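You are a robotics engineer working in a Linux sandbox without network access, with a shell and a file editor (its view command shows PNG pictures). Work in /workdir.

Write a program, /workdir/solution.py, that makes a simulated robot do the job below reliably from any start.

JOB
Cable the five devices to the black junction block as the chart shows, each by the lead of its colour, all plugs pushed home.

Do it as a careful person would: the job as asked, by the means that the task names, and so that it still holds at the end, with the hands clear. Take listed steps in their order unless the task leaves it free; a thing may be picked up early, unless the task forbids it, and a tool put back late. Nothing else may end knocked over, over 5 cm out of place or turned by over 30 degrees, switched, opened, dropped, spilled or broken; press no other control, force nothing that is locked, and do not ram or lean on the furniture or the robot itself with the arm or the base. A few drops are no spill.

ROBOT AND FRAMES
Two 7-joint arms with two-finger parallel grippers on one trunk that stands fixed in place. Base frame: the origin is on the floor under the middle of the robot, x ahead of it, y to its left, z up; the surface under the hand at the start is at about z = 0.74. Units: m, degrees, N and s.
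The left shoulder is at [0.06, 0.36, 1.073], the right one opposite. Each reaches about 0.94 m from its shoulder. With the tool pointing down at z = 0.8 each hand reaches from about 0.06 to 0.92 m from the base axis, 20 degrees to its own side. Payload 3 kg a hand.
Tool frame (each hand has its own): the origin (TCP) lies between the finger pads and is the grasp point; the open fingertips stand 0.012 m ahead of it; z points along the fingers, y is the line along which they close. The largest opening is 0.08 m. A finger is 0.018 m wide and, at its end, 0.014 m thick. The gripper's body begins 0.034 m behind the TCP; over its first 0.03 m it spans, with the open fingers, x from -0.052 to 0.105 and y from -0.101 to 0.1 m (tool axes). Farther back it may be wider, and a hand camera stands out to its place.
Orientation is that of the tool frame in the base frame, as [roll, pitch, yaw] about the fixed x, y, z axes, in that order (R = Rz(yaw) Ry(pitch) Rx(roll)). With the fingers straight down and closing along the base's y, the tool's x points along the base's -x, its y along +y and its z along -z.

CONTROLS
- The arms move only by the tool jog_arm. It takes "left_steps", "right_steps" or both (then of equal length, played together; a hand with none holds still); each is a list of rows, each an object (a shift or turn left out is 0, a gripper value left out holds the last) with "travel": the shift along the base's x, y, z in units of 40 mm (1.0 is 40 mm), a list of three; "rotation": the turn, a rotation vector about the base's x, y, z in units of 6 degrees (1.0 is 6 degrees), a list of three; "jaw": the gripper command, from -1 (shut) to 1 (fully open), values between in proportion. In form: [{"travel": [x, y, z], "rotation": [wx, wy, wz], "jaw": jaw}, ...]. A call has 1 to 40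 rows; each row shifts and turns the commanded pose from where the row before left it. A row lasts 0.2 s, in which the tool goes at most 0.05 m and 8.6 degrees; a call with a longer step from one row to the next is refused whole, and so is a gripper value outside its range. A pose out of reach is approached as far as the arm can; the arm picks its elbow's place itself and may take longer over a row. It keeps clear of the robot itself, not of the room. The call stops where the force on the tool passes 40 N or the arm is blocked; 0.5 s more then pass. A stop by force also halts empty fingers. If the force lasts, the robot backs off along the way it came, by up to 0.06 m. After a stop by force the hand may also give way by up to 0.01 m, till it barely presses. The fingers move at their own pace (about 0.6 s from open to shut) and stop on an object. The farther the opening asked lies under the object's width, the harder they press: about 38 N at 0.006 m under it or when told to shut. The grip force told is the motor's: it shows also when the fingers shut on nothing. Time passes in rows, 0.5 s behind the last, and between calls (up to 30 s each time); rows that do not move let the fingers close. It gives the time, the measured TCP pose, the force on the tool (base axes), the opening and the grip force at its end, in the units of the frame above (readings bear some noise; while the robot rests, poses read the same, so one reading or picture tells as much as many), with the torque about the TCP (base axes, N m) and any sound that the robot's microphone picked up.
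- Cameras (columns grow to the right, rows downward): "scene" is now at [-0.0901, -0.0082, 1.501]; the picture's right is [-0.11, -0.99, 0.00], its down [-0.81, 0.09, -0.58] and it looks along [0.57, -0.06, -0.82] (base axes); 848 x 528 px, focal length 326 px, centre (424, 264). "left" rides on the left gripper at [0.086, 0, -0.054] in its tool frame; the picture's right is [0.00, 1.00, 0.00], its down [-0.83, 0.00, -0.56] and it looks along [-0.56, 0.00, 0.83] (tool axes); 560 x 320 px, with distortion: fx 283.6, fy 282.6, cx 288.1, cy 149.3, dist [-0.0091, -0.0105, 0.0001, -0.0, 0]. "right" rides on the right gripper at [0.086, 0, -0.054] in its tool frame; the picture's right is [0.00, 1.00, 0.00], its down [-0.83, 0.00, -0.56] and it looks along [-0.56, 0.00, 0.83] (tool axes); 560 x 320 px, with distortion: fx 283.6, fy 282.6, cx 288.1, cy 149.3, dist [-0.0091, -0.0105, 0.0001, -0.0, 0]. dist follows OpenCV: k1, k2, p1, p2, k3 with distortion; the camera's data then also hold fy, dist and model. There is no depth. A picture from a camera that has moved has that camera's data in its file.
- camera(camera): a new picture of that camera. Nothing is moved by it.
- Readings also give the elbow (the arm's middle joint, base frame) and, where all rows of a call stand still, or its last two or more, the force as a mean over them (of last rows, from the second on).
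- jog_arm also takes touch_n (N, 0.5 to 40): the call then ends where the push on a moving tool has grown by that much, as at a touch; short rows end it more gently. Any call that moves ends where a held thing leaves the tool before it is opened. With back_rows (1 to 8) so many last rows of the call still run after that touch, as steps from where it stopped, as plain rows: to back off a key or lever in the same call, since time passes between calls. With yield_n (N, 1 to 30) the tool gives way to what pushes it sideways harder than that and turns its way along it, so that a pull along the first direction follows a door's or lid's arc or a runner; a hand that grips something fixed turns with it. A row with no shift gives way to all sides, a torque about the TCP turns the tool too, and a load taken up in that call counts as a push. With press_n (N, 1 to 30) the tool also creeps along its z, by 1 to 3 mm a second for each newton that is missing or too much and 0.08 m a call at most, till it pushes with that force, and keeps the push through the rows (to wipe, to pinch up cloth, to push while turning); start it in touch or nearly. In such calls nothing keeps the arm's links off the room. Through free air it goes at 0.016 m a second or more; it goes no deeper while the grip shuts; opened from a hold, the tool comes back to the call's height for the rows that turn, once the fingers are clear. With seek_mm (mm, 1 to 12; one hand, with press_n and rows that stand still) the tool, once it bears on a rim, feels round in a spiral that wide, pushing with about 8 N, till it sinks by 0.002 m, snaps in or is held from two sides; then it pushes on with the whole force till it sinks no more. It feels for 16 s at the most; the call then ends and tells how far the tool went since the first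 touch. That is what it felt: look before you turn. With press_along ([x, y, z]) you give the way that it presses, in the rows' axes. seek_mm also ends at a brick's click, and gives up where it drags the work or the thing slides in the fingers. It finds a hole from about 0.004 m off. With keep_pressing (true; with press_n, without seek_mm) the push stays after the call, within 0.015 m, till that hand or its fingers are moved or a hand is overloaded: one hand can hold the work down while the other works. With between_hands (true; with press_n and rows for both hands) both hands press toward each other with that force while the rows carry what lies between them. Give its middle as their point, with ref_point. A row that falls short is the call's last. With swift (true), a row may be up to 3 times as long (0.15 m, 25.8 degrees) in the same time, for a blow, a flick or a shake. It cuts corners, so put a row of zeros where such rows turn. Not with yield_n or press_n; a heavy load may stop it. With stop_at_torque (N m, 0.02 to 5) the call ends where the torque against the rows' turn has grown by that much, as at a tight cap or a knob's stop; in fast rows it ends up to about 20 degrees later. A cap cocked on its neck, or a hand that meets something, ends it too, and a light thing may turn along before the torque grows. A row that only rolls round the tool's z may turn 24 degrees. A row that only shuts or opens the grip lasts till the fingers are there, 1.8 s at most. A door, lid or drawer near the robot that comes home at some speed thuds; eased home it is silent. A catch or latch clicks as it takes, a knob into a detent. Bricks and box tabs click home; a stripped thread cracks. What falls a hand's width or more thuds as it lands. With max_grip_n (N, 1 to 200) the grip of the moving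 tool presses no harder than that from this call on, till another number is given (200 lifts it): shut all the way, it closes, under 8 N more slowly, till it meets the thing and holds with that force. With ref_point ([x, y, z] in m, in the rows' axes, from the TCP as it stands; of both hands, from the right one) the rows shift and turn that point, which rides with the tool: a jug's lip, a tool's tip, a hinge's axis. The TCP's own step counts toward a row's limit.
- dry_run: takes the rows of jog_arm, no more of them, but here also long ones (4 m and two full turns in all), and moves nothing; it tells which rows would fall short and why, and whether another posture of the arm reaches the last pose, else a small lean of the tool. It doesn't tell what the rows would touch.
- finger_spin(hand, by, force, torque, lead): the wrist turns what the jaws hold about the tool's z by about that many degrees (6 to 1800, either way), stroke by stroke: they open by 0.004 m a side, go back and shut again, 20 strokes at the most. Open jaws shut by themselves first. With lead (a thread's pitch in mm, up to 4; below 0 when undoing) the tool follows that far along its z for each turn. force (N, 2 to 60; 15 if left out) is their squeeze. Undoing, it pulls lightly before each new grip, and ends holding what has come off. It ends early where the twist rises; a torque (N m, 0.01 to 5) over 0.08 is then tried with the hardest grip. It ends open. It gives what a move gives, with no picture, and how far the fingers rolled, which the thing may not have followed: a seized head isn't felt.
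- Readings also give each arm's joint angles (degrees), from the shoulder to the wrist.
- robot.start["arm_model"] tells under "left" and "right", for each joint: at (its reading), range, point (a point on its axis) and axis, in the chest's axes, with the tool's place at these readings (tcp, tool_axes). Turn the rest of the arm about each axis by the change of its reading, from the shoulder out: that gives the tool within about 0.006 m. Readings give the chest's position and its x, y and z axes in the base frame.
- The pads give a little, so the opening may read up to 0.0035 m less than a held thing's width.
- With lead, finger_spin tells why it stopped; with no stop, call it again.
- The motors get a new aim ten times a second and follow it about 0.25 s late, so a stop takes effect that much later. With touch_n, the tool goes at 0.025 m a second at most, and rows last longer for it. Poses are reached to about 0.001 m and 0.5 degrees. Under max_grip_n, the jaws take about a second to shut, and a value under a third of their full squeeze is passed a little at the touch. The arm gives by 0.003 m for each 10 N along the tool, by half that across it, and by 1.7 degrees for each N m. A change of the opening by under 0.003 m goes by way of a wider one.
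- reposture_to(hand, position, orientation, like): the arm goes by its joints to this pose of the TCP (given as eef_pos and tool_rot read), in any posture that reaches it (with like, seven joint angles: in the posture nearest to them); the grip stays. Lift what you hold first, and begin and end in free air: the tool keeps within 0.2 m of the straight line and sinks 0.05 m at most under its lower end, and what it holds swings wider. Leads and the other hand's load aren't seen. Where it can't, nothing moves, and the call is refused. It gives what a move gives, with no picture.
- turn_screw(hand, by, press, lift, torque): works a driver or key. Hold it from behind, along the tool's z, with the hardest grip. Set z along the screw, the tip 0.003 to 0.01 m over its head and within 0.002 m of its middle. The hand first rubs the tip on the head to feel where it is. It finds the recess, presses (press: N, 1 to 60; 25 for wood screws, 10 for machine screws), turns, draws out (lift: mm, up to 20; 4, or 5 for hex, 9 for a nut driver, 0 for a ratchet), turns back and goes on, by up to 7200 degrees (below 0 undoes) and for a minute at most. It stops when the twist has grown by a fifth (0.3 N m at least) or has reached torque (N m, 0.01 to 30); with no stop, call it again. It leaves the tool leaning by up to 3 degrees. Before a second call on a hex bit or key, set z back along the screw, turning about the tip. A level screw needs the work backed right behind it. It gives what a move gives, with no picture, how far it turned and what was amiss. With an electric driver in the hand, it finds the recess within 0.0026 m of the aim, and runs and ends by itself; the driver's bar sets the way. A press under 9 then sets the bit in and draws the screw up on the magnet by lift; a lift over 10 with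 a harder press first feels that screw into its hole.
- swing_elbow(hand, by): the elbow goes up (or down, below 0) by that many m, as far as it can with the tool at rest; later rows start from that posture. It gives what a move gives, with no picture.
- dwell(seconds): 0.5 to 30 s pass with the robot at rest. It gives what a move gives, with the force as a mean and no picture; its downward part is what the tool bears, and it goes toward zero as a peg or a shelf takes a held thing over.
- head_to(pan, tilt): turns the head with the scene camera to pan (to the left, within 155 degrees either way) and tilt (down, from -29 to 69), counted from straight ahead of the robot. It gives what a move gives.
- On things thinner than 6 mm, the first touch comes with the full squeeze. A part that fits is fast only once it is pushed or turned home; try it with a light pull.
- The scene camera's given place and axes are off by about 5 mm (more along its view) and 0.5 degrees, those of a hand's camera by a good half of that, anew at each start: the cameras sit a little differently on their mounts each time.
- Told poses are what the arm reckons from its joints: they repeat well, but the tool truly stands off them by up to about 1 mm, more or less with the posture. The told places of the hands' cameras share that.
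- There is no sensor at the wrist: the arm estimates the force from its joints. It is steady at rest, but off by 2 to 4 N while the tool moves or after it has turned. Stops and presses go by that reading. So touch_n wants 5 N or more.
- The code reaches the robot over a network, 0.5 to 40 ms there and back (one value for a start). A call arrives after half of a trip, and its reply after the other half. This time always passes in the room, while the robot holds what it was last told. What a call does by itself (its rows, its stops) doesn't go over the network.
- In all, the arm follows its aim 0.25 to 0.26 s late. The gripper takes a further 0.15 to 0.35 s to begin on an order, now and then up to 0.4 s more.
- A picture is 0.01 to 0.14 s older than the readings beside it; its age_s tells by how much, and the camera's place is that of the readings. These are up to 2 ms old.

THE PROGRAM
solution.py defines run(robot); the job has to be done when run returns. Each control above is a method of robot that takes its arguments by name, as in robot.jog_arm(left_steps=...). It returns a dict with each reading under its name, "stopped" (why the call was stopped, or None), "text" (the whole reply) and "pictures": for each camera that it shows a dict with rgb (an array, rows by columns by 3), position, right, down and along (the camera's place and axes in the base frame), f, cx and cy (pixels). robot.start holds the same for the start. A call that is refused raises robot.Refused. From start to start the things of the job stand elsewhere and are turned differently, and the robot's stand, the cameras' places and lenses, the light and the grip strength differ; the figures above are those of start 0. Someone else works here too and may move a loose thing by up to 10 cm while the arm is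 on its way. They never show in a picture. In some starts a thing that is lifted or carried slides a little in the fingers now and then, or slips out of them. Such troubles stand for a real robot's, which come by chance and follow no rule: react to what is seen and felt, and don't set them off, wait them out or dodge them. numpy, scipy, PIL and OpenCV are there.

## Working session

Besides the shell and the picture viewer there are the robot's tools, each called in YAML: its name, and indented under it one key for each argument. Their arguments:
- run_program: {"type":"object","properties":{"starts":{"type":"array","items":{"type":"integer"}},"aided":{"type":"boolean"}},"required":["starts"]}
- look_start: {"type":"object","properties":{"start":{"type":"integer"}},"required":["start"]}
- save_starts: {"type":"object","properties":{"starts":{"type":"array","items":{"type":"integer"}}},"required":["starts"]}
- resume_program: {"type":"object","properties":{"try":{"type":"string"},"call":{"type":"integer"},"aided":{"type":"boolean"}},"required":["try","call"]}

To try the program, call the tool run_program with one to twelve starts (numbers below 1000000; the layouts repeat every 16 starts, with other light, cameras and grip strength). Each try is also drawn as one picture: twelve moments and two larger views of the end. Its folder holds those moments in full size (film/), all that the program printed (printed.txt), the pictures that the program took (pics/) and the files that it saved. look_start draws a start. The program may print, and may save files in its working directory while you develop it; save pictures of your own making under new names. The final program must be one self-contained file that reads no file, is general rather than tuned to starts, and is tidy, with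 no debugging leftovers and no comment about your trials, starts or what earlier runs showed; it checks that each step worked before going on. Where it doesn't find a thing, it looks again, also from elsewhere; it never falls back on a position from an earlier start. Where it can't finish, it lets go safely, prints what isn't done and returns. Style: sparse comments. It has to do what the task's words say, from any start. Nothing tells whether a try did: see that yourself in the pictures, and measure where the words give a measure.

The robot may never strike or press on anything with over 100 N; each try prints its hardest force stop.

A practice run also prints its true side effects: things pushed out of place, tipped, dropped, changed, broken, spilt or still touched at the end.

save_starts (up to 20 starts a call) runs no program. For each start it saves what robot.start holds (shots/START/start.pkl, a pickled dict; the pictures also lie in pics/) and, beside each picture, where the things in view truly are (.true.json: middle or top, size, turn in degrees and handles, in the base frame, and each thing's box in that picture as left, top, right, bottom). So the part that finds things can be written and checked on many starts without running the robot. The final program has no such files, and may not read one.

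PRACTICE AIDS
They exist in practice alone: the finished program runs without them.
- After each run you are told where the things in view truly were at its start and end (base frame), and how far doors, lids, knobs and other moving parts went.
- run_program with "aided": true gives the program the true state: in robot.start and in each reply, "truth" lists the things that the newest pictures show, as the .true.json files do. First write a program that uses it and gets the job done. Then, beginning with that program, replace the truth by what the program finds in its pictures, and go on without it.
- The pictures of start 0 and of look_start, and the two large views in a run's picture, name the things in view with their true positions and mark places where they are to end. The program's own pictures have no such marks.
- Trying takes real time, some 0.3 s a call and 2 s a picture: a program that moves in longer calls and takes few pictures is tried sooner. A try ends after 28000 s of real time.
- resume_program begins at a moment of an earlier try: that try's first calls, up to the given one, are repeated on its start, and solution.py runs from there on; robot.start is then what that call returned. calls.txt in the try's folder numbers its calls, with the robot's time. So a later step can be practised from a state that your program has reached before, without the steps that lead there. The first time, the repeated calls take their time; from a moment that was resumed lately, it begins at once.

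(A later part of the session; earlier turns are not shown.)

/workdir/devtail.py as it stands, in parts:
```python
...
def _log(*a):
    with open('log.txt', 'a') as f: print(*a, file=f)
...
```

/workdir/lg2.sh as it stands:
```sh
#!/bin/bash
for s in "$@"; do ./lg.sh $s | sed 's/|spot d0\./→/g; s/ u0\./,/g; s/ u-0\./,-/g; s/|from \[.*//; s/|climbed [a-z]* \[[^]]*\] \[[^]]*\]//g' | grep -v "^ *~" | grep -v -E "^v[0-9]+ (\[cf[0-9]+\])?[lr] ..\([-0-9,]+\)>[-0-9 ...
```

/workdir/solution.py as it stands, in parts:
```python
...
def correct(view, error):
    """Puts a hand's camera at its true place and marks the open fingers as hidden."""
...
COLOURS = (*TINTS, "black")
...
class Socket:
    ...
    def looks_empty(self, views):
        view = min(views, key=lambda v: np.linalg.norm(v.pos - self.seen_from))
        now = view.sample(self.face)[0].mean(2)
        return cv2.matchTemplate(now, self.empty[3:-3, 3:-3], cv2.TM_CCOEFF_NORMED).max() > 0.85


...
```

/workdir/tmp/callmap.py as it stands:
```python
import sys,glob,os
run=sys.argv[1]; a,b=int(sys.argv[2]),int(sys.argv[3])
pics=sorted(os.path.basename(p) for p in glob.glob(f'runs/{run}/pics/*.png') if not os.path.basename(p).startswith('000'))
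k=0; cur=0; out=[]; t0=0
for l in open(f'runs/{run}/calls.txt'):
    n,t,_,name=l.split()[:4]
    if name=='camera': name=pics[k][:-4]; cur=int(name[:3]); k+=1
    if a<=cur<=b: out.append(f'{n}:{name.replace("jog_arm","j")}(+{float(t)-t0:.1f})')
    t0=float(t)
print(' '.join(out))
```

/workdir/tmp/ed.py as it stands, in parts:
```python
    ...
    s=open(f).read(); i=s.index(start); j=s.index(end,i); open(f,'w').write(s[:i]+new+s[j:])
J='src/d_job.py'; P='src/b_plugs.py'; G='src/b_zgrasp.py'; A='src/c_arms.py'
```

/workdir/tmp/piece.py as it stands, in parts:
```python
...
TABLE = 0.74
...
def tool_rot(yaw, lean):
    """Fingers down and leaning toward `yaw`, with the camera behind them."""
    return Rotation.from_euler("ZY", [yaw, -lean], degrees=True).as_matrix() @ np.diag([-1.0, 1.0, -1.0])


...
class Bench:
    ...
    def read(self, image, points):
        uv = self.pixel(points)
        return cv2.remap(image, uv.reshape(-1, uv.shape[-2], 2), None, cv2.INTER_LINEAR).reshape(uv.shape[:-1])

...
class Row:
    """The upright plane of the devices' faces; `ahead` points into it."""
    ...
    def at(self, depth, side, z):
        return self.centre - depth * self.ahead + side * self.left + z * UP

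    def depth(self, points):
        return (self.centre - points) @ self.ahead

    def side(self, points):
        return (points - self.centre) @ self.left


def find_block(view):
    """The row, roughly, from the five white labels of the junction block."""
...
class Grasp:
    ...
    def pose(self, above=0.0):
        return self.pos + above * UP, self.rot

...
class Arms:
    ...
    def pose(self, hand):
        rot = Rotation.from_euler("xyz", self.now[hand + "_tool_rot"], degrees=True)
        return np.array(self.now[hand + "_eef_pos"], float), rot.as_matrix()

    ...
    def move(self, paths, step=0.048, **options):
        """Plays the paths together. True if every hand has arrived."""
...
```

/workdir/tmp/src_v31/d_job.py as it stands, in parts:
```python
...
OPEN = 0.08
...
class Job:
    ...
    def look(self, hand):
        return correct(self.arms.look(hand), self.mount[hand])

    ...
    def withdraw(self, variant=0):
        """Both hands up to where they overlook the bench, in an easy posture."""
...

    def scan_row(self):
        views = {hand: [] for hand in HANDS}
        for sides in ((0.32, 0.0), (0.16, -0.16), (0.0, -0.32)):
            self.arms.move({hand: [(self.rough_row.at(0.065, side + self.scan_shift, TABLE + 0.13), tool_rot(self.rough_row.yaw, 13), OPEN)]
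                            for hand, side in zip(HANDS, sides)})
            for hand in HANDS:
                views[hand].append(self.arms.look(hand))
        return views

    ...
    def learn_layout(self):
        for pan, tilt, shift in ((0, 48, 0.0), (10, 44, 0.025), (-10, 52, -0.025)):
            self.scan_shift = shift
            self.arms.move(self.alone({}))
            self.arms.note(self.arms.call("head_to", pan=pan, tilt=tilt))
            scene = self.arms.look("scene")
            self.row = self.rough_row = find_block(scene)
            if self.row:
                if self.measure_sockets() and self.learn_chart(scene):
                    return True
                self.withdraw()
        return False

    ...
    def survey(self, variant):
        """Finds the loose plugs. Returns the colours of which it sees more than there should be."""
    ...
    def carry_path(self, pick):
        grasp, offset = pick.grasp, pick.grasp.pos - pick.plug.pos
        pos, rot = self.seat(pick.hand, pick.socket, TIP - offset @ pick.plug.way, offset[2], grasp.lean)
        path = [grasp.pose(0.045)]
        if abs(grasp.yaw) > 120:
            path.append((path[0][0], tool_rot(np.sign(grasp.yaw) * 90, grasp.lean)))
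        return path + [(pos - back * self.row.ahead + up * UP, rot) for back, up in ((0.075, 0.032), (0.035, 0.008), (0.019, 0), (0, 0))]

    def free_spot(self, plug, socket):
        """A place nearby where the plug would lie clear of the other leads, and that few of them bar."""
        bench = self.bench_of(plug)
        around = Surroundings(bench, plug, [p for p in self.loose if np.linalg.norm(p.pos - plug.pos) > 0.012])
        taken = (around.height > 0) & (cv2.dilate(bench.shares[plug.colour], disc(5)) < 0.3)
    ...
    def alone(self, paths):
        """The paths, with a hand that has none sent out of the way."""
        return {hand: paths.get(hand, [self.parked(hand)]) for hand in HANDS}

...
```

```bash
cd /workdir; cat src/b_plugs.py src/b_zgrasp.py; cat tmp/t3.py tmp/t4.py
```

```text
TINTS = {"orange": (24, 0.76), "yellow": (46, 0.78), "green": (136, 0.56), "purple": (276, 0.5)}
COLOURS = (*TINTS, "black")
RADIUS = 0.0075
BENCH_DEPTH = 0.305
EDGE = 0.25


def colour_shares(relative):
    """How much each pixel, given relative to a neutral ground, is of each lead's colour."""
    hue, saturation, value = cv2.split(cv2.cvtColor(relative.astype(np.float32), cv2.COLOR_RGB2HSV))
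    lit = np.clip((value - 0.35) / 0.2, 0, 1)
    off = {name: np.abs(wrap(hue - tint[0])) for name, tint in TINTS.items()}
    nearest = np.minimum(np.min(list(off.values()), 0), 35)
    shares = {name: lit * (off[name] == nearest) * np.clip(2.5 * saturation / tint[1] - 1, 0, 1) for name, tint in TINTS.items()}
    shares["black"] = np.clip((0.85 - value) / 0.3, 0, 1) * (1 - lit * np.clip(saturation / 0.2 - 1, 0, 1))
    return shares


class Plug:
    """A loose plug: the middle of its coloured body, and the way its tip points."""

    def __init__(self, colour, pos, yaw, score=1.0):
        self.colour, self.pos, self.yaw, self.score = colour, pos, yaw, score
        self.way, self.left = heading(yaw), heading(yaw + 90)


def on_skin(along, across):
    """Points in mm along and across a plug, with how far its skin bulges toward the viewer there."""
    radius = np.select([along < -22, along < -13, along < 24], [2.5, 4.0, 7.5], 4.8)
    return np.column_stack([along, across, np.sqrt(np.maximum(radius ** 2 - across ** 2, 0))]) / 1000


def plug_pattern():
    """Sample points on and around a plug, and their weights on its own colour and on black."""
    along, across = (a.ravel() for a in np.mgrid[-26.25:42:1.5, -11.25:12:1.5])
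    wide = np.abs(across)

    def part(start, end, inner, outer):
        inside = (along > start) & (along < end) & (wide >= inner) & (wide < outer)
        return inside / inside.sum()

    own = (part(-13, 13, 0, 7.5) - 0.5 * part(-13, 13, 7.5, 12) - 0.5 * part(13, 22, 0, 4.5)
           + 0.4 * part(-27, -13, 0, 3) - 0.35 * part(-27, -13, 4.5, 9))
    black = 0.6 * part(24, 34, 0, 4.5) - 0.25 * part(26, 34, 6, 10.5) - 0.2 * part(35, 42, 0, 4.5)
    used = (own != 0) | (black != 0)
    return on_skin(along[used], across[used]), own[used] / 2, black[used] / 2


def plug_edges():
    """Pairs of points astride the edges of a black plug: those on the dark side, and those on the light side."""
    lengthwise = [(a, s * r, 0, s) for s in (1, -1) for r, span in ((7.5, range(-11, 12, 2)), (4.8, (28, 30, 32)), (2.7, (-28, -25))) for a in span]
    crosswise = [(a, c, way, 0) for a, way, span in ((13, 1, range(-5, 6)), (24, -1, range(-3, 4)), (34, 1, (-2, 0, 2)), (-13, -1, (-6, 6)))
                 for c in span]
    edges = np.array(lengthwise + crosswise, float)
    steps = np.pad(edges[:, 2:], ((0, 0), (0, 1))) * 0.0014
    return on_skin(*edges[:, :2].T) - steps, on_skin(*edges[:, :2].T) + steps


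class Bench:
    """The bench seen from above in one picture, a pixel to the millimetre."""

    def __init__(self, view, row, depths, sides):
        self.view, self.row = view, row
        self.origin = row.at(depths[0], sides[0], TABLE + RADIUS)
        self.points = grid(self.origin, -row.ahead, row.left, *(np.arange(0, b - a, 0.001) for a, b in (depths, sides)))
        self.rgb, seen = view.sample(self.points)
        depth = row.depth(self.points)
        self.seen = seen & (depth > 0.003) & (depth < BENCH_DEPTH)
        usual = np.median(self.rgb[self.seen], 0) if self.seen.any() else np.full(3, 128)
        ground = cv2.medianBlur(np.where(self.seen[..., None], self.rgb, usual).astype(np.uint8), 51)
        self.shares = {name: (share * self.seen).astype(np.float32) for name, share in colour_shares(self.rgb / (ground + 1.0)).items()}
        self.light = np.log(self.rgb.mean(2) + 10)

    def pixel(self, points):
        offset = (points - self.origin) * 1000
        return np.stack([offset @ self.row.left, -offset @ self.row.ahead], -1).astype(np.float32)

    def read(self, image, points):
        uv = self.pixel(points)
        return cv2.remap(image, uv.reshape(-1, uv.shape[-2], 2), None, cv2.INTER_LINEAR).reshape(uv.shape[:-1])

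    def likeness(self, colour, places, yaws):
        """How much the picture looks like a plug, for each place and heading."""
        sight = unit(places.mean(0) - self.view.pos)
        ways = np.array([heading(yaw) for yaw in yaws])
        across = np.cross(ways, sight) / np.linalg.norm(np.cross(ways, sight), axis=1, keepdims=True)
        frames = np.stack([ways, across, np.cross(ways, across)], 1)
        frames -= frames[..., 2:] * sight / sight[2]
        read = lambda image, shape: self.read(image, places[:, None, None] + shape @ frames)
        shape, own, black = plug_pattern()
        score = read(self.shares[colour], shape) @ own + read(self.shares["black"], shape) @ black
        if colour != "black":
            return score
        # Its gloss and its shadow blur the black plug's patch, but not its edges.
        dark, light = (read(self.light, side) for side in plug_edges())
        return 0.4 * score + 0.6 * np.clip((light - dark) / EDGE, -1, 1).mean(-1)

    def fit(self, colour, pos):
        yaw = 0.0
        for turns, shifts in ((np.arange(0, 360, 10), np.arange(-10, 11, 2)), (np.arange(-9, 10, 3), np.arange(-3, 4, 1)),
                              (np.arange(-2, 3, 1), np.arange(-1, 1.1, 0.5))):
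            places = pos + np.array([(x, y, 0) for x in shifts for y in shifts]) / 1000
            score = self.likeness(colour, places, yaw + turns)
            i, j = np.unravel_index(score.argmax(), score.shape)
            pos, yaw = places[i], yaw + turns[j]
        return Plug(colour, pos, wrap(yaw), score.max())

    def plugs(self):
        found = []
        for colour in COLOURS:
            solid = cv2.filter2D(cv2.morphologyEx(self.shares[colour], cv2.MORPH_CLOSE, disc(5)), -1, disc(13) / disc(13).sum())
            solid = cv2.GaussianBlur(solid, (0, 0), 3)
            peaks = np.argwhere((solid == cv2.dilate(solid, disc(15))) & (solid > 0.5))
            found += [self.fit(colour, self.points[i, j]) for i, j in sorted(peaks, key=lambda p: -solid[tuple(p)])[:5]]
        return distinct(found)

    def cable(self, colour):
        """Points along a lead's cable, as plugs that point along it."""
        mask = (self.shares[colour] > 0.6).astype(np.uint8)
        thick = cv2.distanceTransform(mask, cv2.DIST_L2, 3)
        down, right = np.gradient(cv2.GaussianBlur(mask.astype(np.float32), (0, 0), 1.5))
        normal = np.arctan2(*(cv2.GaussianBlur(part, (0, 0), 5) for part in (2 * down * right, right ** 2 - down ** 2))) / 2
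        kept = []
        for i, j in np.argwhere((thick > 1.5) & (thick < 4.5) & (thick == cv2.dilate(thick, disc(7)))):
            sight = self.points[i, j] - self.view.pos
            pos = self.view.pos + sight * (TABLE + 0.0025 - self.view.pos[2]) / sight[2]
            if all(np.linalg.norm(pos - k.pos) > 0.015 for k in kept):
                kept.append(Plug(colour, pos, wrap(self.row.yaw + np.degrees(normal[i, j]))))
        return kept


class Overview(Bench):
    """Both hands' benches joined at the middle, for following whole leads."""

    def __init__(self, left, right):
        self.row, self.origin = right.row, right.origin
        start, end = (round(-1000 * self.row.side(bench.origin)) for bench in (left, right))
        join = lambda a, b: np.hstack([b[:, :end], a[:, start:]])
        self.points, self.shares, self.solid = join(left.points, right.points), {}, {}
        for colour in COLOURS:
            self.shares[colour] = join(left.shares[colour], right.shares[colour]) ** (4 if colour == "black" else 1)
            labels = cv2.connectedComponents((self.shares[colour] > 0.6).astype(np.uint8))[1]
            self.solid[colour] = (labels > 0) & (np.bincount(labels.ravel()) > 150)[labels]

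    def covers(self, plug, goal):
        """The leads that lie across the cable from this plug to that place, each with its distance from the plug."""
        points, own = self.points.reshape(-1, 3), self.shares[plug.colour].ravel()
        toll = 1 + 10 * (1 - own) + 30 * (1 - np.max(list(self.shares.values()), 0).ravel())
        index = np.arange(len(points)).reshape(self.points.shape[:2])
        a, b = np.append(index[:-1], index[:, :-1]), np.append(index[1:], index[:, 1:])
        first, last = (np.linalg.norm(points - place, axis=1).argmin() for place in (plug.pos, goal))
        onward = csgraph.dijkstra(sparse.csr_matrix((toll[a] + toll[b], (a, b)), (len(points),) * 2), False, last, True)[1]
        path, found = [first], {}
        while path[-1] != last:
            path.append(onward[path[-1]])
        on_top = lambda i: next((colour for colour in COLOURS if self.solid[colour].flat[i] and own[i] < 0.3), None)
        for upper, stretch in itertools.groupby(path, on_top):
            stretch = list(stretch)
            if upper and len(stretch) > 3:
                found.setdefault(upper, np.linalg.norm(points[stretch[0]] - plug.pos))
        return found

    def room(self, own):
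        """How far each place is from all leads but those with these plugs."""
        others = set(COLOURS) - {plug.colour for plug in own}
        taken = np.any([cv2.erode(self.solid[colour].astype(np.uint8), disc(3)) for colour in others], 0)
        for plug in own:
            taken &= np.linalg.norm(self.points - plug.pos - 0.024 * plug.way, axis=2) > 0.016
        return np.minimum(cv2.distanceTransform((~taken).astype(np.uint8), cv2.DIST_L2, 3) / 1000, 0.1)


def distinct(plugs):
    kept = []
    for plug in sorted(plugs, key=lambda p: -p.score):
        if plug.score > 0.45 and all(np.linalg.norm(plug.pos - k.pos) > (0.05 if k.colour == plug.colour else 0.012) for k in kept):
            kept.append(plug)
    return kept


TIP = 0.034
NOSE_IN = 0.0115


def hand_shape(opening):
    """Points on the fingers, and on the rest of the hand, in the tool's frame."""
    fingers = [(x, side * (opening / 2 + y), z) for x in (-0.009, 0.009) for side in (1, -1)
               for y, z in ((0, 0.012), (0.014, 0.012), (0, -0.01), (0.016, -0.01), (0.012, -0.022), (0.028, -0.022))]
    body = [(x, y, z) for x in (-0.022, 0.0, 0.028) for y in np.arange(-0.1, 0.101, 0.01) for z in (-0.034, -0.1)]
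    boxes = [(x, y, z) for x, z in ((-0.052, -0.046), (-0.052, -0.085), (0.06, -0.04), (0.094, -0.048)) for y in (-0.018, 0, 0.018)]
    return np.array(fingers), np.array(body + boxes)


def collides(pos, rot, opening, row, sockets):
    fingers, rest = (pos + part @ rot.T for part in hand_shape(opening))
    points = np.vstack([fingers, rest])
    depth, side, height = row.depth(points), row.side(points), points[:, 2] - TABLE
    sides = [s.side for s in sockets]
    along_row = (side < max(sides) + 0.05) & (side > min(sides) - 0.05)
    hit = along_row & (((depth < 0.002) & (height < 0.083)) | ((depth < -0.0095) & (height < 0.225)))
    for socket in sockets:
        if socket.home:
            hit |= (np.abs(side - socket.side) < 0.01) & (height < np.interp(depth, (0.04, 0.05, 0.08, 0.081), (0.051, 0.046, 0.04, -1)))
    return bool(hit.any() or rest[:, 2].min() < TABLE + 0.016)


class Grasp:
    """A way to take a lead. With a final one its plug can be pushed in; the other kinds only serve to move it."""

    WIDTHS = {"final": (0.0122, 0.0156), "side": (0.011, 0.018), "ends": (0.024, 0.05), "corners": (0.024, 0.058), "cable": (0.0015, 0.008)}

    def __init__(self, kind, pos, yaw, lean, opening, cost):
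        self.kind, self.pos, self.yaw, self.lean, self.opening, self.cost = kind, pos, wrap(yaw), lean, opening, cost
        self.rot = tool_rot(yaw, lean)
        self.final, self.pinch = kind == "final", kind in ("ends", "corners")
        self.width = None

    def pose(self, above=0.0):
        return self.pos + above * UP, self.rot

    def holds(self, width):
        return self.WIDTHS[self.kind][0] < width < self.WIDTHS[self.kind][1]


def tip_drop(lean):
    """How far the fingers' lowest corner lies under the TCP."""
    return 0.012 * np.cos(np.radians(lean)) + 0.009 * np.sin(np.radians(abs(lean)))


class Surroundings:
    """How high other leads lie around a plug, in mm."""

    def __init__(self, bench, plug, others):
        self.bench = bench
        offset = bench.points - plug.pos
        along, across = offset @ plug.way, np.abs(offset @ plug.left)
        own = (along > -0.075) & (along < TIP + 0.006) & (across < np.interp(along, (-0.075, -0.022), (0.02, 0.012)))
        tinted = {colour: bench.shares[colour] > 0.5 for colour in TINTS}
        lying = np.any([mask & ~(own & (colour == plug.colour)) for colour, mask in tinted.items()], 0)
        # Dark patches count as the black lead only if they reach beyond the shadows under the others.
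        dark = cv2.morphologyEx((bench.shares["black"] > 0.7).astype(np.uint8), cv2.MORPH_OPEN, disc(3)) > 0
        dark &= ~(own & (((along > 0.02) & (across < 0.008)) | (plug.colour == "black")))
        shaded = own | (cv2.dilate(np.any(list(tinted.values()), 0).astype(np.uint8), disc(11)) > 0)
        count, labels = cv2.connectedComponents(dark.astype(np.uint8))
        lying |= dark & (np.bincount(labels[~shaded & (bench.shares["black"] > 0.9)], minlength=count) > 20)[labels]
        self.height = 5 * cv2.morphologyEx(lying.astype(np.float32), cv2.MORPH_OPEN, np.ones((2, 2)))
        for other in others:
            outline = [other.pos + a * other.way + b * other.left for a, b in
                       ((-0.014, -0.008), (0.025, -0.008), (TIP, -0.005), (TIP, 0.005), (0.025, 0.008), (-0.014, 0.008))]
            cv2.fillPoly(self.height, [bench.pixel(np.array(outline)).astype(np.int32)], 15)

    def amounts(self, centre, yaw, along, across, above=0):
        """Square centimetres covered higher than that, to the left and to the right of a line."""
        strips = [grid(centre, heading(yaw), heading(yaw + turn), np.arange(*along, 0.001), np.arange(*across, 0.001)) for turn in (90, -90)]
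        return np.array([(self.bench.read(self.height, strip) > above + 1).sum() / 100 for strip in strips])


def side_grasps(plug, around):
    """Fingers beside the plug. If they come down askew, the plug turns as they shut."""
    crossed = around.amounts(plug.pos, plug.yaw, (-0.016, 0.026), (0, 0.014)).min() > 0.15
    hemmed_in = around.amounts(plug.pos, plug.yaw, (-0.016, 0.008), (0, 0.014)).sum() > 0.7
    sorts = (("final", 0, 20, (-0.003, -0.007), max(2.0 * crossed, 0.5 * hemmed_in)), ("side", 0, 4, (0, -0.006, 0.007, 0.014), 1.0),
             ("side", 0, 24, (0,), 1.2), ("side", 180, 4, (0, 0.007), 1.3), ("cable", 0, 4, (-0.04, -0.055), 2.6))
    for kind, turn, lean, shifts, base in sorts:
        for shift, skew in itertools.product(shifts, (0, 12, 24) if kind == "final" else (0, 20, 38)):
            yaw = wrap(plug.yaw + turn)
            yaw -= np.clip(yaw, -skew, skew)
            opening = 0.027 + 0.0004 * skew
            centre = plug.pos * [1, 1, 0] + TABLE * UP + shift * plug.way
            under = lambda start, end, above=0: around.amounts(centre, yaw, (-0.012, 0.012), (start, end), above).sum()
            cost = base + skew / 40 + 20 * abs(shift - shifts[0]) + 3 * under(0, opening / 2 + 0.016, 10) + 2 * under(0, 0.006)
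            over_cable = under(0.006, opening / 2 + 0.015) > 0.15
            gap = 0.0048 if over_cable else 0.0012
            yield Grasp(kind, centre + (gap + tip_drop(lean)) * UP, yaw, lean, opening, cost + 0.3 * over_cable + 1.4 * hemmed_in * (kind != "cable"))


def end_grasps(plug, around):
    """Fingertips on the plug's nose and on its back, above the cable: this fits in close to the devices."""
    for turn, skew, (lean, short) in itertools.product((90, -90), (0, 10, 20), ((12, 0), (20, 0), (26, 0.002), (-25, 0))):
        yaw = wrap(plug.yaw + turn)
        yaw -= np.clip(yaw, -skew, skew)
        centre = plug.pos * [1, 1, 0] + TABLE * UP + 0.009 * plug.way
        cost = 1.6 + abs(lean - 10) / 100 + 0.4 * (lean > 20) + skew / 20 + abs(yaw) / 300
        cost += 1.5 * around.amounts(centre, yaw, (-0.01, 0.012), (0.016, 0.048), 10).sum()
        rise = 0.0097 + 0.012 / np.cos(np.radians(lean)) - short * np.tan(np.radians(lean))
        grasp = Grasp("ends", centre - short * heading(yaw) + rise * UP, yaw, lean, 0.066, cost)
        grasp.rot = Rotation.from_rotvec(5 * plug.left, degrees=True).as_matrix() @ grasp.rot
        yield grasp


def corner_grasps(plug, around):
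    """The same with the front corners of the fingertips, which stand on the bench; the one at the nose toes in."""
    for turn, (toe, extra), lean in itertools.product((90, -90), ((14, 0), (7, 0.05), (0, 0.5)), (20, 26)):
        yaw, tilt = plug.yaw + turn, np.radians(lean)
        back = 0.001 + 0.012 * np.sin(tilt) + 0.009 * np.cos(tilt) - 0.0225 * np.sin(np.radians(toe))
        centre = plug.pos * [1, 1, 0] + TABLE * UP + 0.009 * plug.way - back * heading(yaw)
        cost = 1.7 + extra + (lean - 20) / 30 + abs(wrap(yaw)) / 300
        cost += 0.3 * around.amounts(centre, yaw, (-0.006, 0.008), (0.016, 0.048)).sum()
        cost += 1.5 * around.amounts(centre, yaw, (-0.012, 0.014), (0.016, 0.048), 10).sum()
        yield Grasp("corners", centre + (0.0008 + tip_drop(lean)) * UP, yaw + np.sign(turn) * toe, lean, 0.066, cost)


def cable_grasps(spot, around):
    clutter = around.amounts(spot.pos, spot.yaw, (-0.015, 0.015), (0, 0.03)).sum()
    for turn, skew, lean in itertools.product((0, 180), (0, 25, 45), (4, 22, -22)):
        yaw = wrap(spot.yaw + turn)
        yaw -= np.clip(yaw, -skew, skew)
        pos = spot.pos * [1, 1, 0] + (TABLE + 0.0003 + tip_drop(lean)) * UP
        yield Grasp("cable", pos, yaw, lean, 0.024 + 0.0004 * skew, clutter + skew / 50 + abs(lean - 4) / 100 + abs(yaw) / 300)
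from replay import *
run='051_start52'
for scene,l,r in (('003_scene',['005','009','012'],['006','010','013']),('018_scene',['020','024','027'],['021','025','028'])):
    row=S.find_block(S.View(pic(run,scene))); print(row.centre,row.yaw)
    views={'left':[S.View(pic(run,n+'_left')) for n in l],'right':[S.View(pic(run,n+'_right')) for n in r]}
    for h in S.HANDS:
        m=S.mount_error(views[h]+[S.View(pic(run,'000_'+h))]); print(h,m.round(4))
        for v in views[h]:
            S.correct(v,m); print('   ',[(round(1000*row.side(p)),round(1000*p[2])) for p in S.find_rings(v,row)])
    rows=S.fit_row(views,row); print(rows and [(r.centre,r.yaw) for r in rows.values()])
    if rows: print([(round(1000*s.side),s.on_block) for s in S.find_sockets(views,rows)])
from replay import *
import re
from multiprocessing import Pool
runs={}
for d in sorted(glob.glob('/workdir/runs/0[1-5]*_start*')):
    if all(os.path.exists(d+'/pics/'+n+'.png') for n in ('003_scene','006_right')): runs[int(d.split('start')[1])]=os.path.basename(d)
def one(k):
    run=runs[k]
    a=S.find_block(S.View(pic(run,'003_scene'))); b=S.find_block(S.View(pic(run,'006_right')))
    snap=lambda r: '%4.0f %4.0f %4.1f'%(((r.centre[0]-0.554+0.025)%0.05-0.025)*1000,((r.centre[1]+0.025)%0.05-0.025)*1000,r.yaw) if r else 'None'
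    return '%3d  %s | %s  (%.0f)'%(k,snap(a),snap(b),1000*(a.centre[0]-b.centre[0]) if a and b else 0)
with Pool(8) as p: out=p.map(one,sorted(runs))
for i in range(0,len(out),2): print('     '.join(out[i:i+2]))
```

```bash
cd /workdir; cat tmp/piece.py | tail -40; cat mkresume.py; cat devtail.py; cat tmp/t2.py; cat tmp/replay.py; ls runs | tail -8; ls runs/051_start59 | head -20
```

```text
    def let_go(self):
        for hand in HANDS:
            pos, rot = self.arms.aim[hand]
            if 0.001 < self.arms.width(hand) < 0.05:
                self.lower(hand, (np.append(pos[:2], TABLE + 0.025), rot))
                self.arms.move({hand: [self.arms.width(hand) + 0.016, (pos + 0.1 * UP, rot)]})


def run(robot):
    job = Job(robot)
    try:
        if job.learn_layout():
            job.work()
    except robot.Refused as refusal:
        print("A move was refused:", refusal)
        job.let_go()
    if not job.ends:
        print("Not done: the sockets or the chart could not be made out, so no lead is plugged in.")
    for colour, pair in (job.ends or {}).items():
        for socket in pair:
            if not socket.home or socket.doubtful:
                print(f"Not done: the {colour} lead's {'block' if socket.on_block else 'device'} end.")


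def run(robot):
    arms = Arms(robot)
    pos, rot = arms.aim["right"]
    seat, end = np.array([0.529, -0.047, 0.7896]), tool_rot(0, 20)
    path = [(pos + 0.045 * UP, rot)] + [(seat - [b, 0, -u], end) for b, u in ((0.075, 0.032), (0.035, 0.008), (0.019, 0))]
    rows = arms.calls({"right": path}, 0.048)[0]["right_steps"]
    print(len(rows))
    ims = []
    for i in range(0, len(rows), 3):
        r = robot.jog_arm(right_steps=rows[i:i + 3])
        print(i, r["time_s"], r["right_eef_pos"], r["right_joint angles"])
        ims.append(arms.look("scene").rgb[200:440, 130:560])
    while len(ims) % 3:
        ims.append(ims[-1] * 0)
    cv2.imwrite("m.png", np.vstack([np.hstack(ims[i:i + 3]) for i in range(0, len(ims), 3)])[..., ::-1])
import sys,base64,subprocess
run,n=sys.argv[1],int(sys.argv[2])
subprocess.run('./build.sh',shell=True)
b=base64.b64encode(open(f'runs/{run}/state{n:03d}.pkl','rb').read()).decode()
open('solution.py','a').write(f'''

def _ll(self):
    import base64
    def obj(cls, d):
        o = cls.__new__(cls); o.__dict__.update(d); return o
    r, self.mount, s = _pk.loads(base64.b64decode("{b}"))
    self.row = self.rough_row = obj(Row, r); self.sockets = [obj(Socket, k) for k in s]
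    self.ends = {{c: sorted((s for s in self.sockets if s.colour == c), key=lambda s: s.on_block) for c in COLOURS}}
    return True
Job.learn_layout = _ll
''')


import pickle as _pk, time as _time
np.set_printoptions(precision=3, suppress=True, linewidth=200)
_LOG = []
def _log(*a):
    with open('log.txt', 'a') as f: print(*a, file=f)
def _d(j, p): return 'd%.3f u%.3f' % (j.row.depth(p), j.row.side(p))
_N = [0]
def _wrap(cls, name, after):
    f = getattr(cls, name)
    def g(self, *a, **k):
        r = f(self, *a, **k); after(self, r, *a, **k); return r
    setattr(cls, name, g)
def _look(self, v, cam):
    _N[0] += 1; _pk.dump(vars(v), open('v%03d.pkl' % _N[0], 'wb'))
_wrap(Arms, 'look', _look)
def _move(self, ok, paths, *a, **k):
    if not ok and not (k.get('touch_n') == 20 or (len(paths) == 2 and not self.now['stopped'])):
        _log('    move', list(paths), k, 'ok' if ok else 'SHORT', self.now.get('heard'), str(self.now['stopped'])[:110], [(self.pose(h)[0], self.joints(h).round()) for h in paths] if not k else '')
_wrap(Arms, 'move', _move)
_wrap(Arms, 'reposture', lambda s, r, h, *a: _log('    reposture', h, r, s.joints(h).round(), s.now['time_s']))
_wrap(Arms, 'can_follow', lambda s, r, paths: r or _log('    cannot follow', [(h, p[1][0], round(yaw_of(-p[1][1][:, 0]))) for h, p in paths.items() if len(p) > 1], s._why))
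def _sv(j, r, v):
    _log('T%.0f survey v%d' % (j.arms.now['time_s'], _N[0]), ' '.join('%s(%.0f,%.0f,%.0f|%.2f)' % (p.colour[:2], 1000 * j.row.depth(p.pos), 1000 * j.row.side(p.pos), p.yaw, p.score) for p in j.loose))
    _pk.dump((vars(j.row), j.mount, [vars(s) for s in j.sockets]), open('state%03d.pkl' % _N[0], 'wb'))
_wrap(Job, 'survey', _sv)
def _ch(j, r):
    for p in r or [None]:
        _log('  choose', p and (p.hand, p.socket.colour, _d(j, (p.plug or p.socket).pos), 'to %.3f' % p.socket.side, p.grasp and (p.grasp.kind, round(p.grasp.yaw), p.grasp.lean, round(float(p.grasp.cost), 2))))
        if p and p.spot: _log('  spot', _d(j, p.spot.pos))
_wrap(Job, 'choose', lambda j, r, p: _ch(j, r))
_wrap(Job, 'close_look', lambda j, r, p: _log('  close v%d' % _N[0], r and ('off', ((r.plug.pos - p.plug.pos) * 1000).round(1), round(float(r.plug.score), 2), r.grasp.kind, r.grasp.lean, 'z%.4f' % r.grasp.pos[2], round(float(r.grasp.cost), 2))))
_wrap(Job, 'take', lambda j, r, h, g: _log('  take', r, 'w', g.width, 'z%.4f' % j.arms.pose(h)[0][2]))
_wrap(Job, 'put_down', lambda j, r, g, paths: _log('  put', r, *[_d(j, j.arms.pose(h)[0]) for h in paths]))
_wrap(Job, 'push_home', lambda j, r, h, seat: _log('  push', r, ((j.arms.pose(h)[0] - seat[0]) * 1000).round(1), 'w', j.arms.width(h), j.arms.now.get('heard'), str(j.arms.now['stopped'])[:70], j.arms.joints(h).round()))
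_wrap(Job, 'learn_layout', lambda j, r: _log('layout', r, j.row and j.row.centre, {h: (m * 1000).round(1) for h, m in j.mount.items()}, j.arms.now['time_s']))
_wrap(Job, 'tug', lambda j, r, s: _log('  tugged', s.colour, '%.3f' % s.side))
_wrap(Job, 'retest', lambda j, r, s: _log('  retested', s.colour, '%.3f' % s.side, s.home, s.doubtful))
_wrap(Job, 'check_row', lambda j, r: _log('  check_row v%d' % _N[0], [s.colour for s in j.sockets if s.doubtful]))
_wrap(Job, 'work', lambda j, r: print('time', j.arms.now['time_s'], 'home', sum(s.home for s in j.sockets), 'cpu', round(_time.process_time())))
_wrap(Arms, 'call', lambda s, r, name, **k: r.get('heard') not in (None, 'snap', []) and _log('    HEARD', r.get('heard'), name))

_PH = Job.push_home
def _push(self, hand, seat):
    steps = []; note = self.arms.note
    def spy(reply, goals=None):
        r = note(reply, goals)
        steps.append('      ~ %s F%s w%.4f %s %s' % (((self.arms.pose(hand)[0] - seat[0]) * 1000).round(1), np.round(reply[hand + '_wrist_force']), self.arms.width(hand), reply.get('heard'), str(reply['stopped'])[28:150]))
        return r
    self.arms.note = spy
    start = ((self.arms.pose(hand)[0] - seat[0]) * 1000).round(1)
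    r = _PH(self, hand, seat)
    del self.arms.note
    if len(steps) > 1 and not getattr(self, '_re', 0): _log('      from', start, '\n' + '\n'.join(steps))
    return r
Job.push_home = _push
_RT = Job.retest
def _rt(self, s):
    self._re = 1; _RT(self, s); self._re = 0
Job.retest = _rt
_wrap(Arms, 'call', lambda s, r, name, **k: 'passed its limit' in str(r.get('stopped')) and _log('    FORCE', name, {a: b for a, b in k.items() if 'steps' not in a}, r['stopped'][:60], r['time_s']))

_wrap(Arms, 'call', lambda s, r, name, **k: name == 'dry_run' and setattr(s, '_why', r['text'][:260].replace('\n', ' ')))
Arms._why = ''
_wrap(Job, 'finish', lambda j, r, p, seat: p.socket.doubtful and _log('  DOUBT'))
_wrap(Job, 'climb', lambda j, r, h: _log('    climbed', h, j.arms.pose(h)[0], j.arms.joints(h).round()))
from replay import *
import pickle
j=job('030_start57')
for s in j.sockets: s.home = not (s.colour=='black' and not s.on_block)
pickle.dump((vars(j.row), j.mount, [vars(s) for s in j.sockets]), open('/workdir/runs/030_start57/state001.pkl','wb'))
import sys,glob,os,json,cv2,numpy as np
sys.path.insert(0,'/workdir')
import importlib.util
spec=importlib.util.spec_from_file_location('S','/workdir/solution.py'); S=importlib.util.module_from_spec(spec); spec.loader.exec_module(S)
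def pic(run,name):
    d=json.load(open(f'/workdir/runs/{run}/pics/{name}.json')); d['rgb']=cv2.cvtColor(cv2.imread(f'/workdir/runs/{run}/pics/{name}.png'),cv2.COLOR_BGR2RGB); return d
def job(run):
    names=sorted(os.path.basename(p)[:-4] for p in glob.glob(f'/workdir/runs/{run}/pics/*.png') if not os.path.basename(p).startswith('000'))
    class R:
        class Refused(Exception): pass
        start={'pictures':{h:pic(run,'000_'+h) for h in S.HANDS},**{h+'_eef_pos':[0.5,0,1] for h in S.HANDS},**{h+'_tool_rot':[180,0,180] for h in S.HANDS}}
    j=S.Job(R()); j.queue=names
    j.arms.move=lambda *a,**k: True; j.arms.note=lambda *a: None; j.arms.call=lambda *a,**k: {}; j.withdraw=lambda *a: None
    j.arms.look=lambda cam: S.View(pic(run,j.queue.pop(0)))
    assert j.learn_layout()
    return j
051_start65
051_start69
051_start70
051_start73
051_start74
052_start59
053_start59
054_start59
calls.txt
film
film.png
pics
printed.txt
solution.py
```

```bash
cd /workdir; sed -n '150,185p' runs/051_start59/calls.txt | cut -c1-170; ls runs/051_start59/pics | grep png | tr '\n' ' '; cat tmp/surv.py tmp/cm.sh
```

```text
150 254.9 s jog_arm
151 256.1 s jog_arm
152 259.6 s jog_arm
153 261.6 s jog_arm
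154 262.4 s jog_arm
155 267.5 s jog_arm
156 268.4 s jog_arm
157 269.6 s jog_arm
158 271.9 s jog_arm
159 277.1 s reposture_to
160 277.1 s camera
161 277.2 s camera
162 283.2 s dry_run
163 287.6 s jog_arm
164 287.7 s camera
165 288.5 s dry_run
166 290.2 s jog_arm
167 291.5 s jog_arm
168 292.6 s jog_arm
169 296.7 s jog_arm
170 299.5 s jog_arm
171 300.4 s jog_arm
172 301.6 s jog_arm
173 304.5 s jog_arm
174 304.5 s camera
175 304.6 s camera
176 310.6 s dry_run
177 313.5 s jog_arm
178 314.9 s jog_arm
179 316.5 s jog_arm
180 317.7 s jog_arm
181 319.6 s jog_arm
182 320.5 s jog_arm
183 321.5 s jog_arm
184 322.6 s jog_arm
185 325.9 s jog_arm
000_left.png 000_right.png 000_scene.png 003_scene.png 005_left.png 006_right.png 009_left.png 010_right.png 012_left.png 013_right.png 016_left.png 017_right.png 021_left.png 033_left.png 034_right.png 039_left.png 045_right.png 059_left.png 060_right.png 065_left.png 071_right.png 087_left.png 088_right.png 093_right.png 098_left.png 113_left.png 114_right.png 119_left.png 124_right.png 137_left.png 138_right.png 142_left.png 155_left.png 156_right.png 159_right.png 172_left.png 173_right.png 177_left.png 191_left.png 192_right.png 196_right.png 207_left.png 208_right.png 220_left.png 221_right.png 234_left.png 235_right.png 247_left.png 248_right.png 260_left.png 261_right.png 270_left.png 271_right.png 274_right.png 284_left.png 285_right.png 288_right.png 301_left.png 302_right.png 306_right.png 317_left.png 318_right.png 322_right.png 335_left.png 336_right.png 339_right.png 351_left.png 352_right.png 355_right.png 366_left.png 367_right.png 371_left.png 382_left.png 383_right.png 385_left.png 386_right.png 395_left.png 396_right.png 405_left.png 406_right.png 417_left.png 418_right.png 428_left.png 429_right.png 441_left.png 442_right.png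 454_left.png 455_right.png 465_left.png 466_right.png import cv2, numpy as np, glob, os, sys
run,a,b=sys.argv[1],int(sys.argv[2]),int(sys.argv[3])
d=f'/workdir/runs/{run}/pics/'
names=sorted(os.path.basename(p) for p in glob.glob(d+'*_right.png'))
sur=[n for n in names if os.path.exists(d+'%03d_left.png'%(int(n[:3])-1)) and a<=int(n[:3])<=b]
ims=[]
for n in sur:
    l=cv2.rotate(cv2.imread(d+'%03d_left.png'%(int(n[:3])-1)),cv2.ROTATE_180)[70:320,70:500]
    r=cv2.rotate(cv2.imread(d+n),cv2.ROTATE_180)[70:320,40:470]
    im=np.hstack([l,r]); cv2.putText(im,n[:3],(4,20),0,0.6,(0,255,255),2); ims.append(im)
while len(ims)%2: ims.append(np.zeros_like(ims[0]))
cv2.imwrite('/workdir/tmp/a.png',np.vstack([np.hstack(ims[i:i+2]) for i in range(0,len(ims),2)]))
#!/bin/bash
cd /workdir; python tmp/callmap.py "$@" | sed -E 's/[0-9]*:[0-9]*_left\(\+0.[01]\) [0-9]*:([0-9]*)_right\(\+0.[01]\)/\n[\1]/g' | sed 's/[0-9]*:dry_run([^)]*)/d/g; s/(+/(/g; s/  */ /g; s/j(\([0-9.]*\))/\1/g; s/reposture_to/R/g; s/[0-9]*:[0-9]*_right([^)]*)/r/g; s/[0-9]*:[0-9]*_left([^)]*)/l/g'
```

```bash
cd /workdir; python - <<'E'
import re
p='src/d_job.py'; s=open(p).read()
s=s.replace('''    def scan_row(self):
''','''    def locate_row(self, scene):
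        """The row as the head sees it, with its place corrected from closer by."""
        row = find_block(scene)
        if not row:
            return None
        self.arms.move(self.alone({"right": [(row.at(0.1, 0, TABLE + 0.16), tool_rot(row.yaw, 13), OPEN)]}))
        near = find_block(self.arms.look("right"))
        return Row(near.centre, row.yaw) if near and np.linalg.norm(near.centre - row.centre) < 0.06 else row

    def scan_row(self):
''')
s=s.replace("self.row = self.rough_row = find_block(scene)","self.row = self.rough_row = self.locate_row(scene)")
s=s.replace('''        path = [grasp.pose(0.045)]
        if abs(grasp.yaw) > 120:
''','''        path = [grasp.pose(0.045)]
        twin, way = self.twin(pick.plug), pick.plug.way @ self.row.left
        drag = (pick.socket.side - self.row.side(grasp.pos)) * np.sign(way) + 0.06
        if twin and self.row.depth(twin.pos) > 0.2 and abs(way) > 0.7 and 0 < drag < 0.3:
            # A lead that is dragged while it is bent skids outward, so near the edge the dragging is done before the turn.
            inward = np.clip(self.row.depth(grasp.pos) - 0.18, 0, 0.06)
            path = [grasp.pose(0.03), (path[0][0] + drag * np.sign(way) * self.row.left + inward * self.row.ahead, grasp.rot)]
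        if abs(grasp.yaw) > 120:
''')
s=s.replace("path.append((path[0][0], tool_rot(np.sign(grasp.yaw) * 90, grasp.lean)))","path.append((path[-1][0], tool_rot(np.sign(grasp.yaw) * 90, grasp.lean)))")
open(p,'w').write(s)
E
grep -n "def twin" -A2 src/d_job.py; grep -n "Pick(pick.hand, same" src/d_job.py
```

```text
157:    def twin(self, plug):
158-        return next((p for p in self.loose if p.colour == plug.colour and p is not plug), None)
159-
404:        picks = [Pick(pick.hand, same[0], pick.socket, grasp, pick.spot, pick.lift) for grasp in grasps
```

```bash
cd /workdir; python - <<'E'
p='src/d_job.py'; s=open(p).read()
s=s.replace("if p.colour == plug.colour and p is not plug), None)","if p.colour == plug.colour and np.linalg.norm(p.pos - plug.pos) > 0.025), None)")
open(p,'w').write(s)
E
cat > mkres2.py <<'E'
# resume for final-build runs: layout from the run's pictures (old build), home flags seen anew
import sys,base64,subprocess,pickle,os
run=sys.argv[1]; extra=sys.argv[2] if len(sys.argv)>2 else ''
f=f'/workdir/runs/{run}/state000.pkl'
if not os.path.exists(f):
    subprocess.run(f'cp runs/{run}/solution.py solution.py',shell=True)
    sys.path.insert(0,'/workdir/tmp')
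    from replay import *
    j=job(run)
    pickle.dump((vars(j.row), j.mount, [vars(s) for s in j.sockets]), open(f,'wb'))
subprocess.run('./build.sh',shell=True)
b=base64.b64encode(open(f,'rb').read()).decode()
open('solution.py','a').write(f'''

def _ll(self):
    import base64
    def obj(cls, d):
        o = cls.__new__(cls); o.__dict__.update(d); return o
    r, self.mount, s = _pk.loads(base64.b64decode("{b}"))
    self.row = self.rough_row = obj(Row, r); self.sockets = [obj(Socket, k) for k in s]
    self.ends = {{c: sorted((s for s in self.sockets if s.colour == c), key=lambda s: s.on_block) for c in COLOURS}}
    self.withdraw()
    views = [correct(view, self.mount[hand]) for hand, own in self.scan_row().items() for view in own]
    for s in self.sockets: s.home = not s.looks_empty(views)
    _log('home', [(s.colour, s.on_block) for s in self.sockets if s.home])
    return True
Job.learn_layout = _ll
{extra}
''')
E
cat > tmp/stop2.py <<'E'
_AT = Job.attempt
_CNT = [0]
def _at(self, p):
    _AT(self, p); _CNT[0] += 1
    if _CNT[0] >= NSTOP:
        self.survey(0); self.arms.look("scene"); raise SystemExit
Job.attempt = _at
_RUN = run
def run(robot):
    try: _RUN(robot)
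    except SystemExit: pass
E
python mkres2.py 051_start59 "NSTOP=1
$(cat tmp/stop2.py)"; tail -20 solution.py | cut -c1-150
```

```text
1399 solution.py
    self.row = self.rough_row = obj(Row, r); self.sockets = [obj(Socket, k) for k in s]
    self.ends = {c: sorted((s for s in self.sockets if s.colour == c), key=lambda s: s.on_block) for c in COLOURS}
    self.withdraw()
    views = [correct(view, self.mount[hand]) for hand, own in self.scan_row().items() for view in own]
    for s in self.sockets: s.home = not s.looks_empty(views)
    _log('home', [(s.colour, s.on_block) for s in self.sockets if s.home])
    return True
Job.learn_layout = _ll
NSTOP=1
_AT = Job.attempt
_CNT = [0]
def _at(self, p):
    _AT(self, p); _CNT[0] += 1
    if _CNT[0] >= NSTOP:
        self.survey(0); self.arms.look("scene"); raise SystemExit
Job.attempt = _at
_RUN = run
def run(robot):
    try: _RUN(robot)
    except SystemExit: pass
```

resume_program:
  try: "051_start59"
  call: 159

```text
start 59: the program ran to its end; ended at 323 s after 30 calls; force stops 0; side effects: none; picture: runs/055_start59/film.png
truly, at the start (base frame, m): orange lead middle [0.41, 0.061, 0.745]; orange plug middle [0.442, 0.33, 0.747], turned 174.0 degrees; orange plug middle [0.419, -0.207, 0.747], turned -166.0 degrees; green lead middle [0.305, -0.121, 0.743]; green plug middle [0.286, 0.151, 0.747], turned -176.0 degrees; green plug middle [0.323, -0.392, 0.747], turned -176.0 degrees; purple lead middle [0.502, -0.047, 0.743]; purple plug middle [0.5, 0.225, 0.747], turned -180.0 degrees; purple plug middle [0.504, -0.319, 0.747], turned -180.0 degrees; yellow lead middle [0.426, 0.024, 0.743]; yellow plug middle [0.389, 0.292, 0.747], turned -179.0 degrees; yellow plug middle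 [0.466, -0.243, 0.747], turned -176.0 degrees; black lead middle [0.347, -0.011, 0.743]; black plug middle [0.342, 0.261, 0.747], turned -179.0 degrees; black plug middle [0.353, -0.283, 0.747], turned -179.0 degrees; cabling chart middle [0.771, -0.119, 0.918], turned -93.0 degrees
truly, at the end (base frame, m): orange lead middle [0.394, 0.23, 0.752]; orange plug middle [0.361, 0.494, 0.748], turned 176.0 degrees; orange plug middle [0.537, 0.046, 0.782], turned -90.0 degrees; green lead middle [0.374, 0.131, 0.753]; green plug middle [0.305, 0.389, 0.748], turned -175.0 degrees; green plug middle [0.537, -0.046, 0.782], turned -90.0 degrees; purple lead middle [0.422, -0.108, 0.751]; purple plug middle [0.537, 0.091, 0.782], turned 91.0 degrees; purple plug middle [0.426, -0.374, 0.748], turned -171.0 degrees; yellow lead middle [0.404, -0.192, 0.751]; yellow plug middle [0.537, 0.0, 0.781], turned 91.0 degrees; yellow plug middle [0.383, -0.457, 0.748], turned -178.0 degrees; black lead middle [0.32, -0.317, 0.743]; black plug middle [0.319, -0.046, 0.747], turned -179.0 degrees; black plug middle [0.318, -0.588, 0.747], turned 180.0 degrees
```

```bash
cd /workdir; ./lg2.sh 055_start59 | tail -20; cat runs/055_start59/log.txt | cut -c1-220
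```

```text
== 055_start59
|home [(purple, np.True_), (orange, np.True_), (yellow, np.True_)] 
v11
home [('purple', np.True_), ('orange', np.True_), ('yellow', np.True_)]
T288 survey v8 or(195,489,86|0.83) ye(171,-449,-88|0.90) gr(233,46,-92|0.83) gr(238,579,89|0.72) pu(129,-366,-81|0.90) bl(235,-50,92|0.91) bl(236,-581,-91|0.89)
  choose ('right', 'green', 'd0.233 u0.046', 'to -0.044', ('final', -92, 20, 0.0))
  close v9 ('off', array([-0.5,  3. ,  0. ]), 0.88, 'final', 20, 'z0.7556', 0.0)
  take True w 0.014 z0.7555
  push True [-0.4  1.5  1.3] w 0.014 snap stopped in row 5 (right hand): it sank and bears again, or is held fro [-88. -48. 132. 125.  71.  19. -10.]
      from [-18.7   0.5   0.7] 
      ~ [-10.6  -0.3  -0.5] F[-0. -0.  2.] w0.0140 None ): the force on the tool changed by as much as was asked; the commanded pose now lies on the row's line, as far along as t
      ~ [-14.    0.6   1.2] F[2. 0. 0.] w0.0140 None 
      ~ [-0.4  1.5  1.3] F[-1.  2. -0.] w0.0140 snap ): it sank and bears again, or is held from two sides; the commanded pose is now the measured one
T319 survey v11 or(195,489,87|0.81) ye(170,-449,-88|0.89) gr(250,384,95|0.83) pu(129,-366,-82|0.89) bl(235,-50,92|0.92) bl(235,-580,-90|0.88)
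```

```bash
cd /workdir; sed -i 's/np.sign(way) + 0.06/np.sign(way) + 0.08/; s/inward = np.clip(self.row.depth(grasp.pos) - 0.18, 0, 0.06)/inward = np.clip(self.row.depth(grasp.pos) - 0.15, 0, 0.09)/' src/d_job.py; python mkres2.py 051_start59 "NSTOP=2
$(cat tmp/stop2.py)"
```

```text
1399 solution.py
```

resume_program:
  try: "051_start59"
  call: 159

```text
start 59: the program ran to its end; ended at 339 s after 42 calls; force stops 0; side effects: none; picture: runs/056_start59/film.png
truly, at the start (base frame, m): orange lead middle [0.41, 0.061, 0.745]; orange plug middle [0.442, 0.33, 0.747], turned 174.0 degrees; orange plug middle [0.419, -0.207, 0.747], turned -166.0 degrees; green lead middle [0.305, -0.121, 0.743]; green plug middle [0.286, 0.151, 0.747], turned -176.0 degrees; green plug middle [0.323, -0.392, 0.747], turned -176.0 degrees; purple lead middle [0.502, -0.047, 0.743]; purple plug middle [0.5, 0.225, 0.747], turned -180.0 degrees; purple plug middle [0.504, -0.319, 0.747], turned -180.0 degrees; yellow lead middle [0.426, 0.024, 0.743]; yellow plug middle [0.389, 0.292, 0.747], turned -179.0 degrees; yellow plug middle [0.466, -0.243, 0.747], turned -176.0 degrees; black lead middle [0.347, -0.011, 0.743]; black plug middle [0.342, 0.261, 0.747], turned -179.0 degrees; black plug middle [0.353, -0.283, 0.747], turned -179.0 degrees; cabling chart middle [0.771, -0.119, 0.918], turned -93.0 degrees
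truly, at the end (base frame, m): orange lead middle [0.394, 0.23, 0.752]; orange plug middle [0.361, 0.494, 0.748], turned 176.0 degrees; orange plug middle [0.537, 0.046, 0.782], turned -90.0 degrees; green lead middle [0.385, 0.14, 0.752]; green plug middle [0.32, 0.401, 0.748], turned -174.0 degrees; green plug middle [0.537, -0.046, 0.782], turned -90.0 degrees; purple lead middle [0.422, -0.108, 0.751]; purple plug middle [0.537, 0.091, 0.782], turned 91.0 degrees; purple plug middle [0.426, -0.374, 0.748], turned -171.0 degrees; yellow lead middle [0.407, -0.192, 0.75]; yellow plug middle [0.537, 0.0, 0.781], turned 91.0 degrees; yellow plug middle [0.384, -0.457, 0.748], turned 179.0 degrees; black lead middle [0.388, -0.286, 0.753]; black plug middle [0.537, -0.092, 0.782], turned 90.0 degrees; black plug middle [0.315, -0.545, 0.748], turned 169.0 degrees
```

```bash
cd /workdir; cat runs/056_start59/log.txt | cut -c1-220
```

```text
home [('purple', np.True_), ('orange', np.True_), ('yellow', np.True_)]
T287 survey v8 or(195,489,86|0.82) ye(171,-449,-88|0.88) gr(233,47,-92|0.85) gr(237,579,89|0.71) pu(128,-365,-82|0.89) bl(235,-50,91|0.90) bl(235,-581,-91|0.88)
  choose ('right', 'green', 'd0.233 u0.047', 'to -0.044', ('final', -92, 20, 0.0))
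  close v9 ('off', array([-0.5,  2.5,  0. ]), 0.86, 'final', 20, 'z0.7556', 0.0)
  take True w 0.0139 z0.7555
  push True [-0.5  1.5  0.5] w 0.0139 snap stopped in row 10 (right hand): the force on the tool changed by as mu [-88. -49. 132. 125.  72.  19. -10.]
T310 survey v11 or(195,488,86|0.83) ye(170,-449,-89|0.90) gr(234,395,96|0.82) pu(129,-366,-81|0.89) bl(236,-49,91|0.90) bl(235,-581,-91|0.88)
  choose ('left', 'black', 'd0.236 u-0.049', 'to -0.090', ('final', 91, 20, 0.0))
  close v12 ('off', array([1.5, 1. , 0. ]), 0.88, 'final', 20, 'z0.7556', 0.0)
  take True w 0.0139 z0.7560
  push True [ 0.6  0.5 -1.9] w 0.0139 snap stopped in row 11 (left hand): the force on the tool changed by as muc [-74. -73. 116. 106.  76.  42.   9.]
T336 survey v14 or(195,489,86|0.82) ye(170,-450,-91|0.90) gr(235,396,96|0.82) pu(128,-365,-82|0.89) bl(237,-538,-101|0.90)
```

```bash
cd /workdir; cp -r src tmp/src_v32a; python tmp/surv.py 051_start59 150 240; ls runs/051_start59/film
```

```text
00_0s.png
01_24s.png
02_60s.png
03_87s.png
04_128s.png
05_166s.png
06_237s.png
07_300s.png
08_417s.png
09_515s.png
10_680s.png
11_742s.png
```

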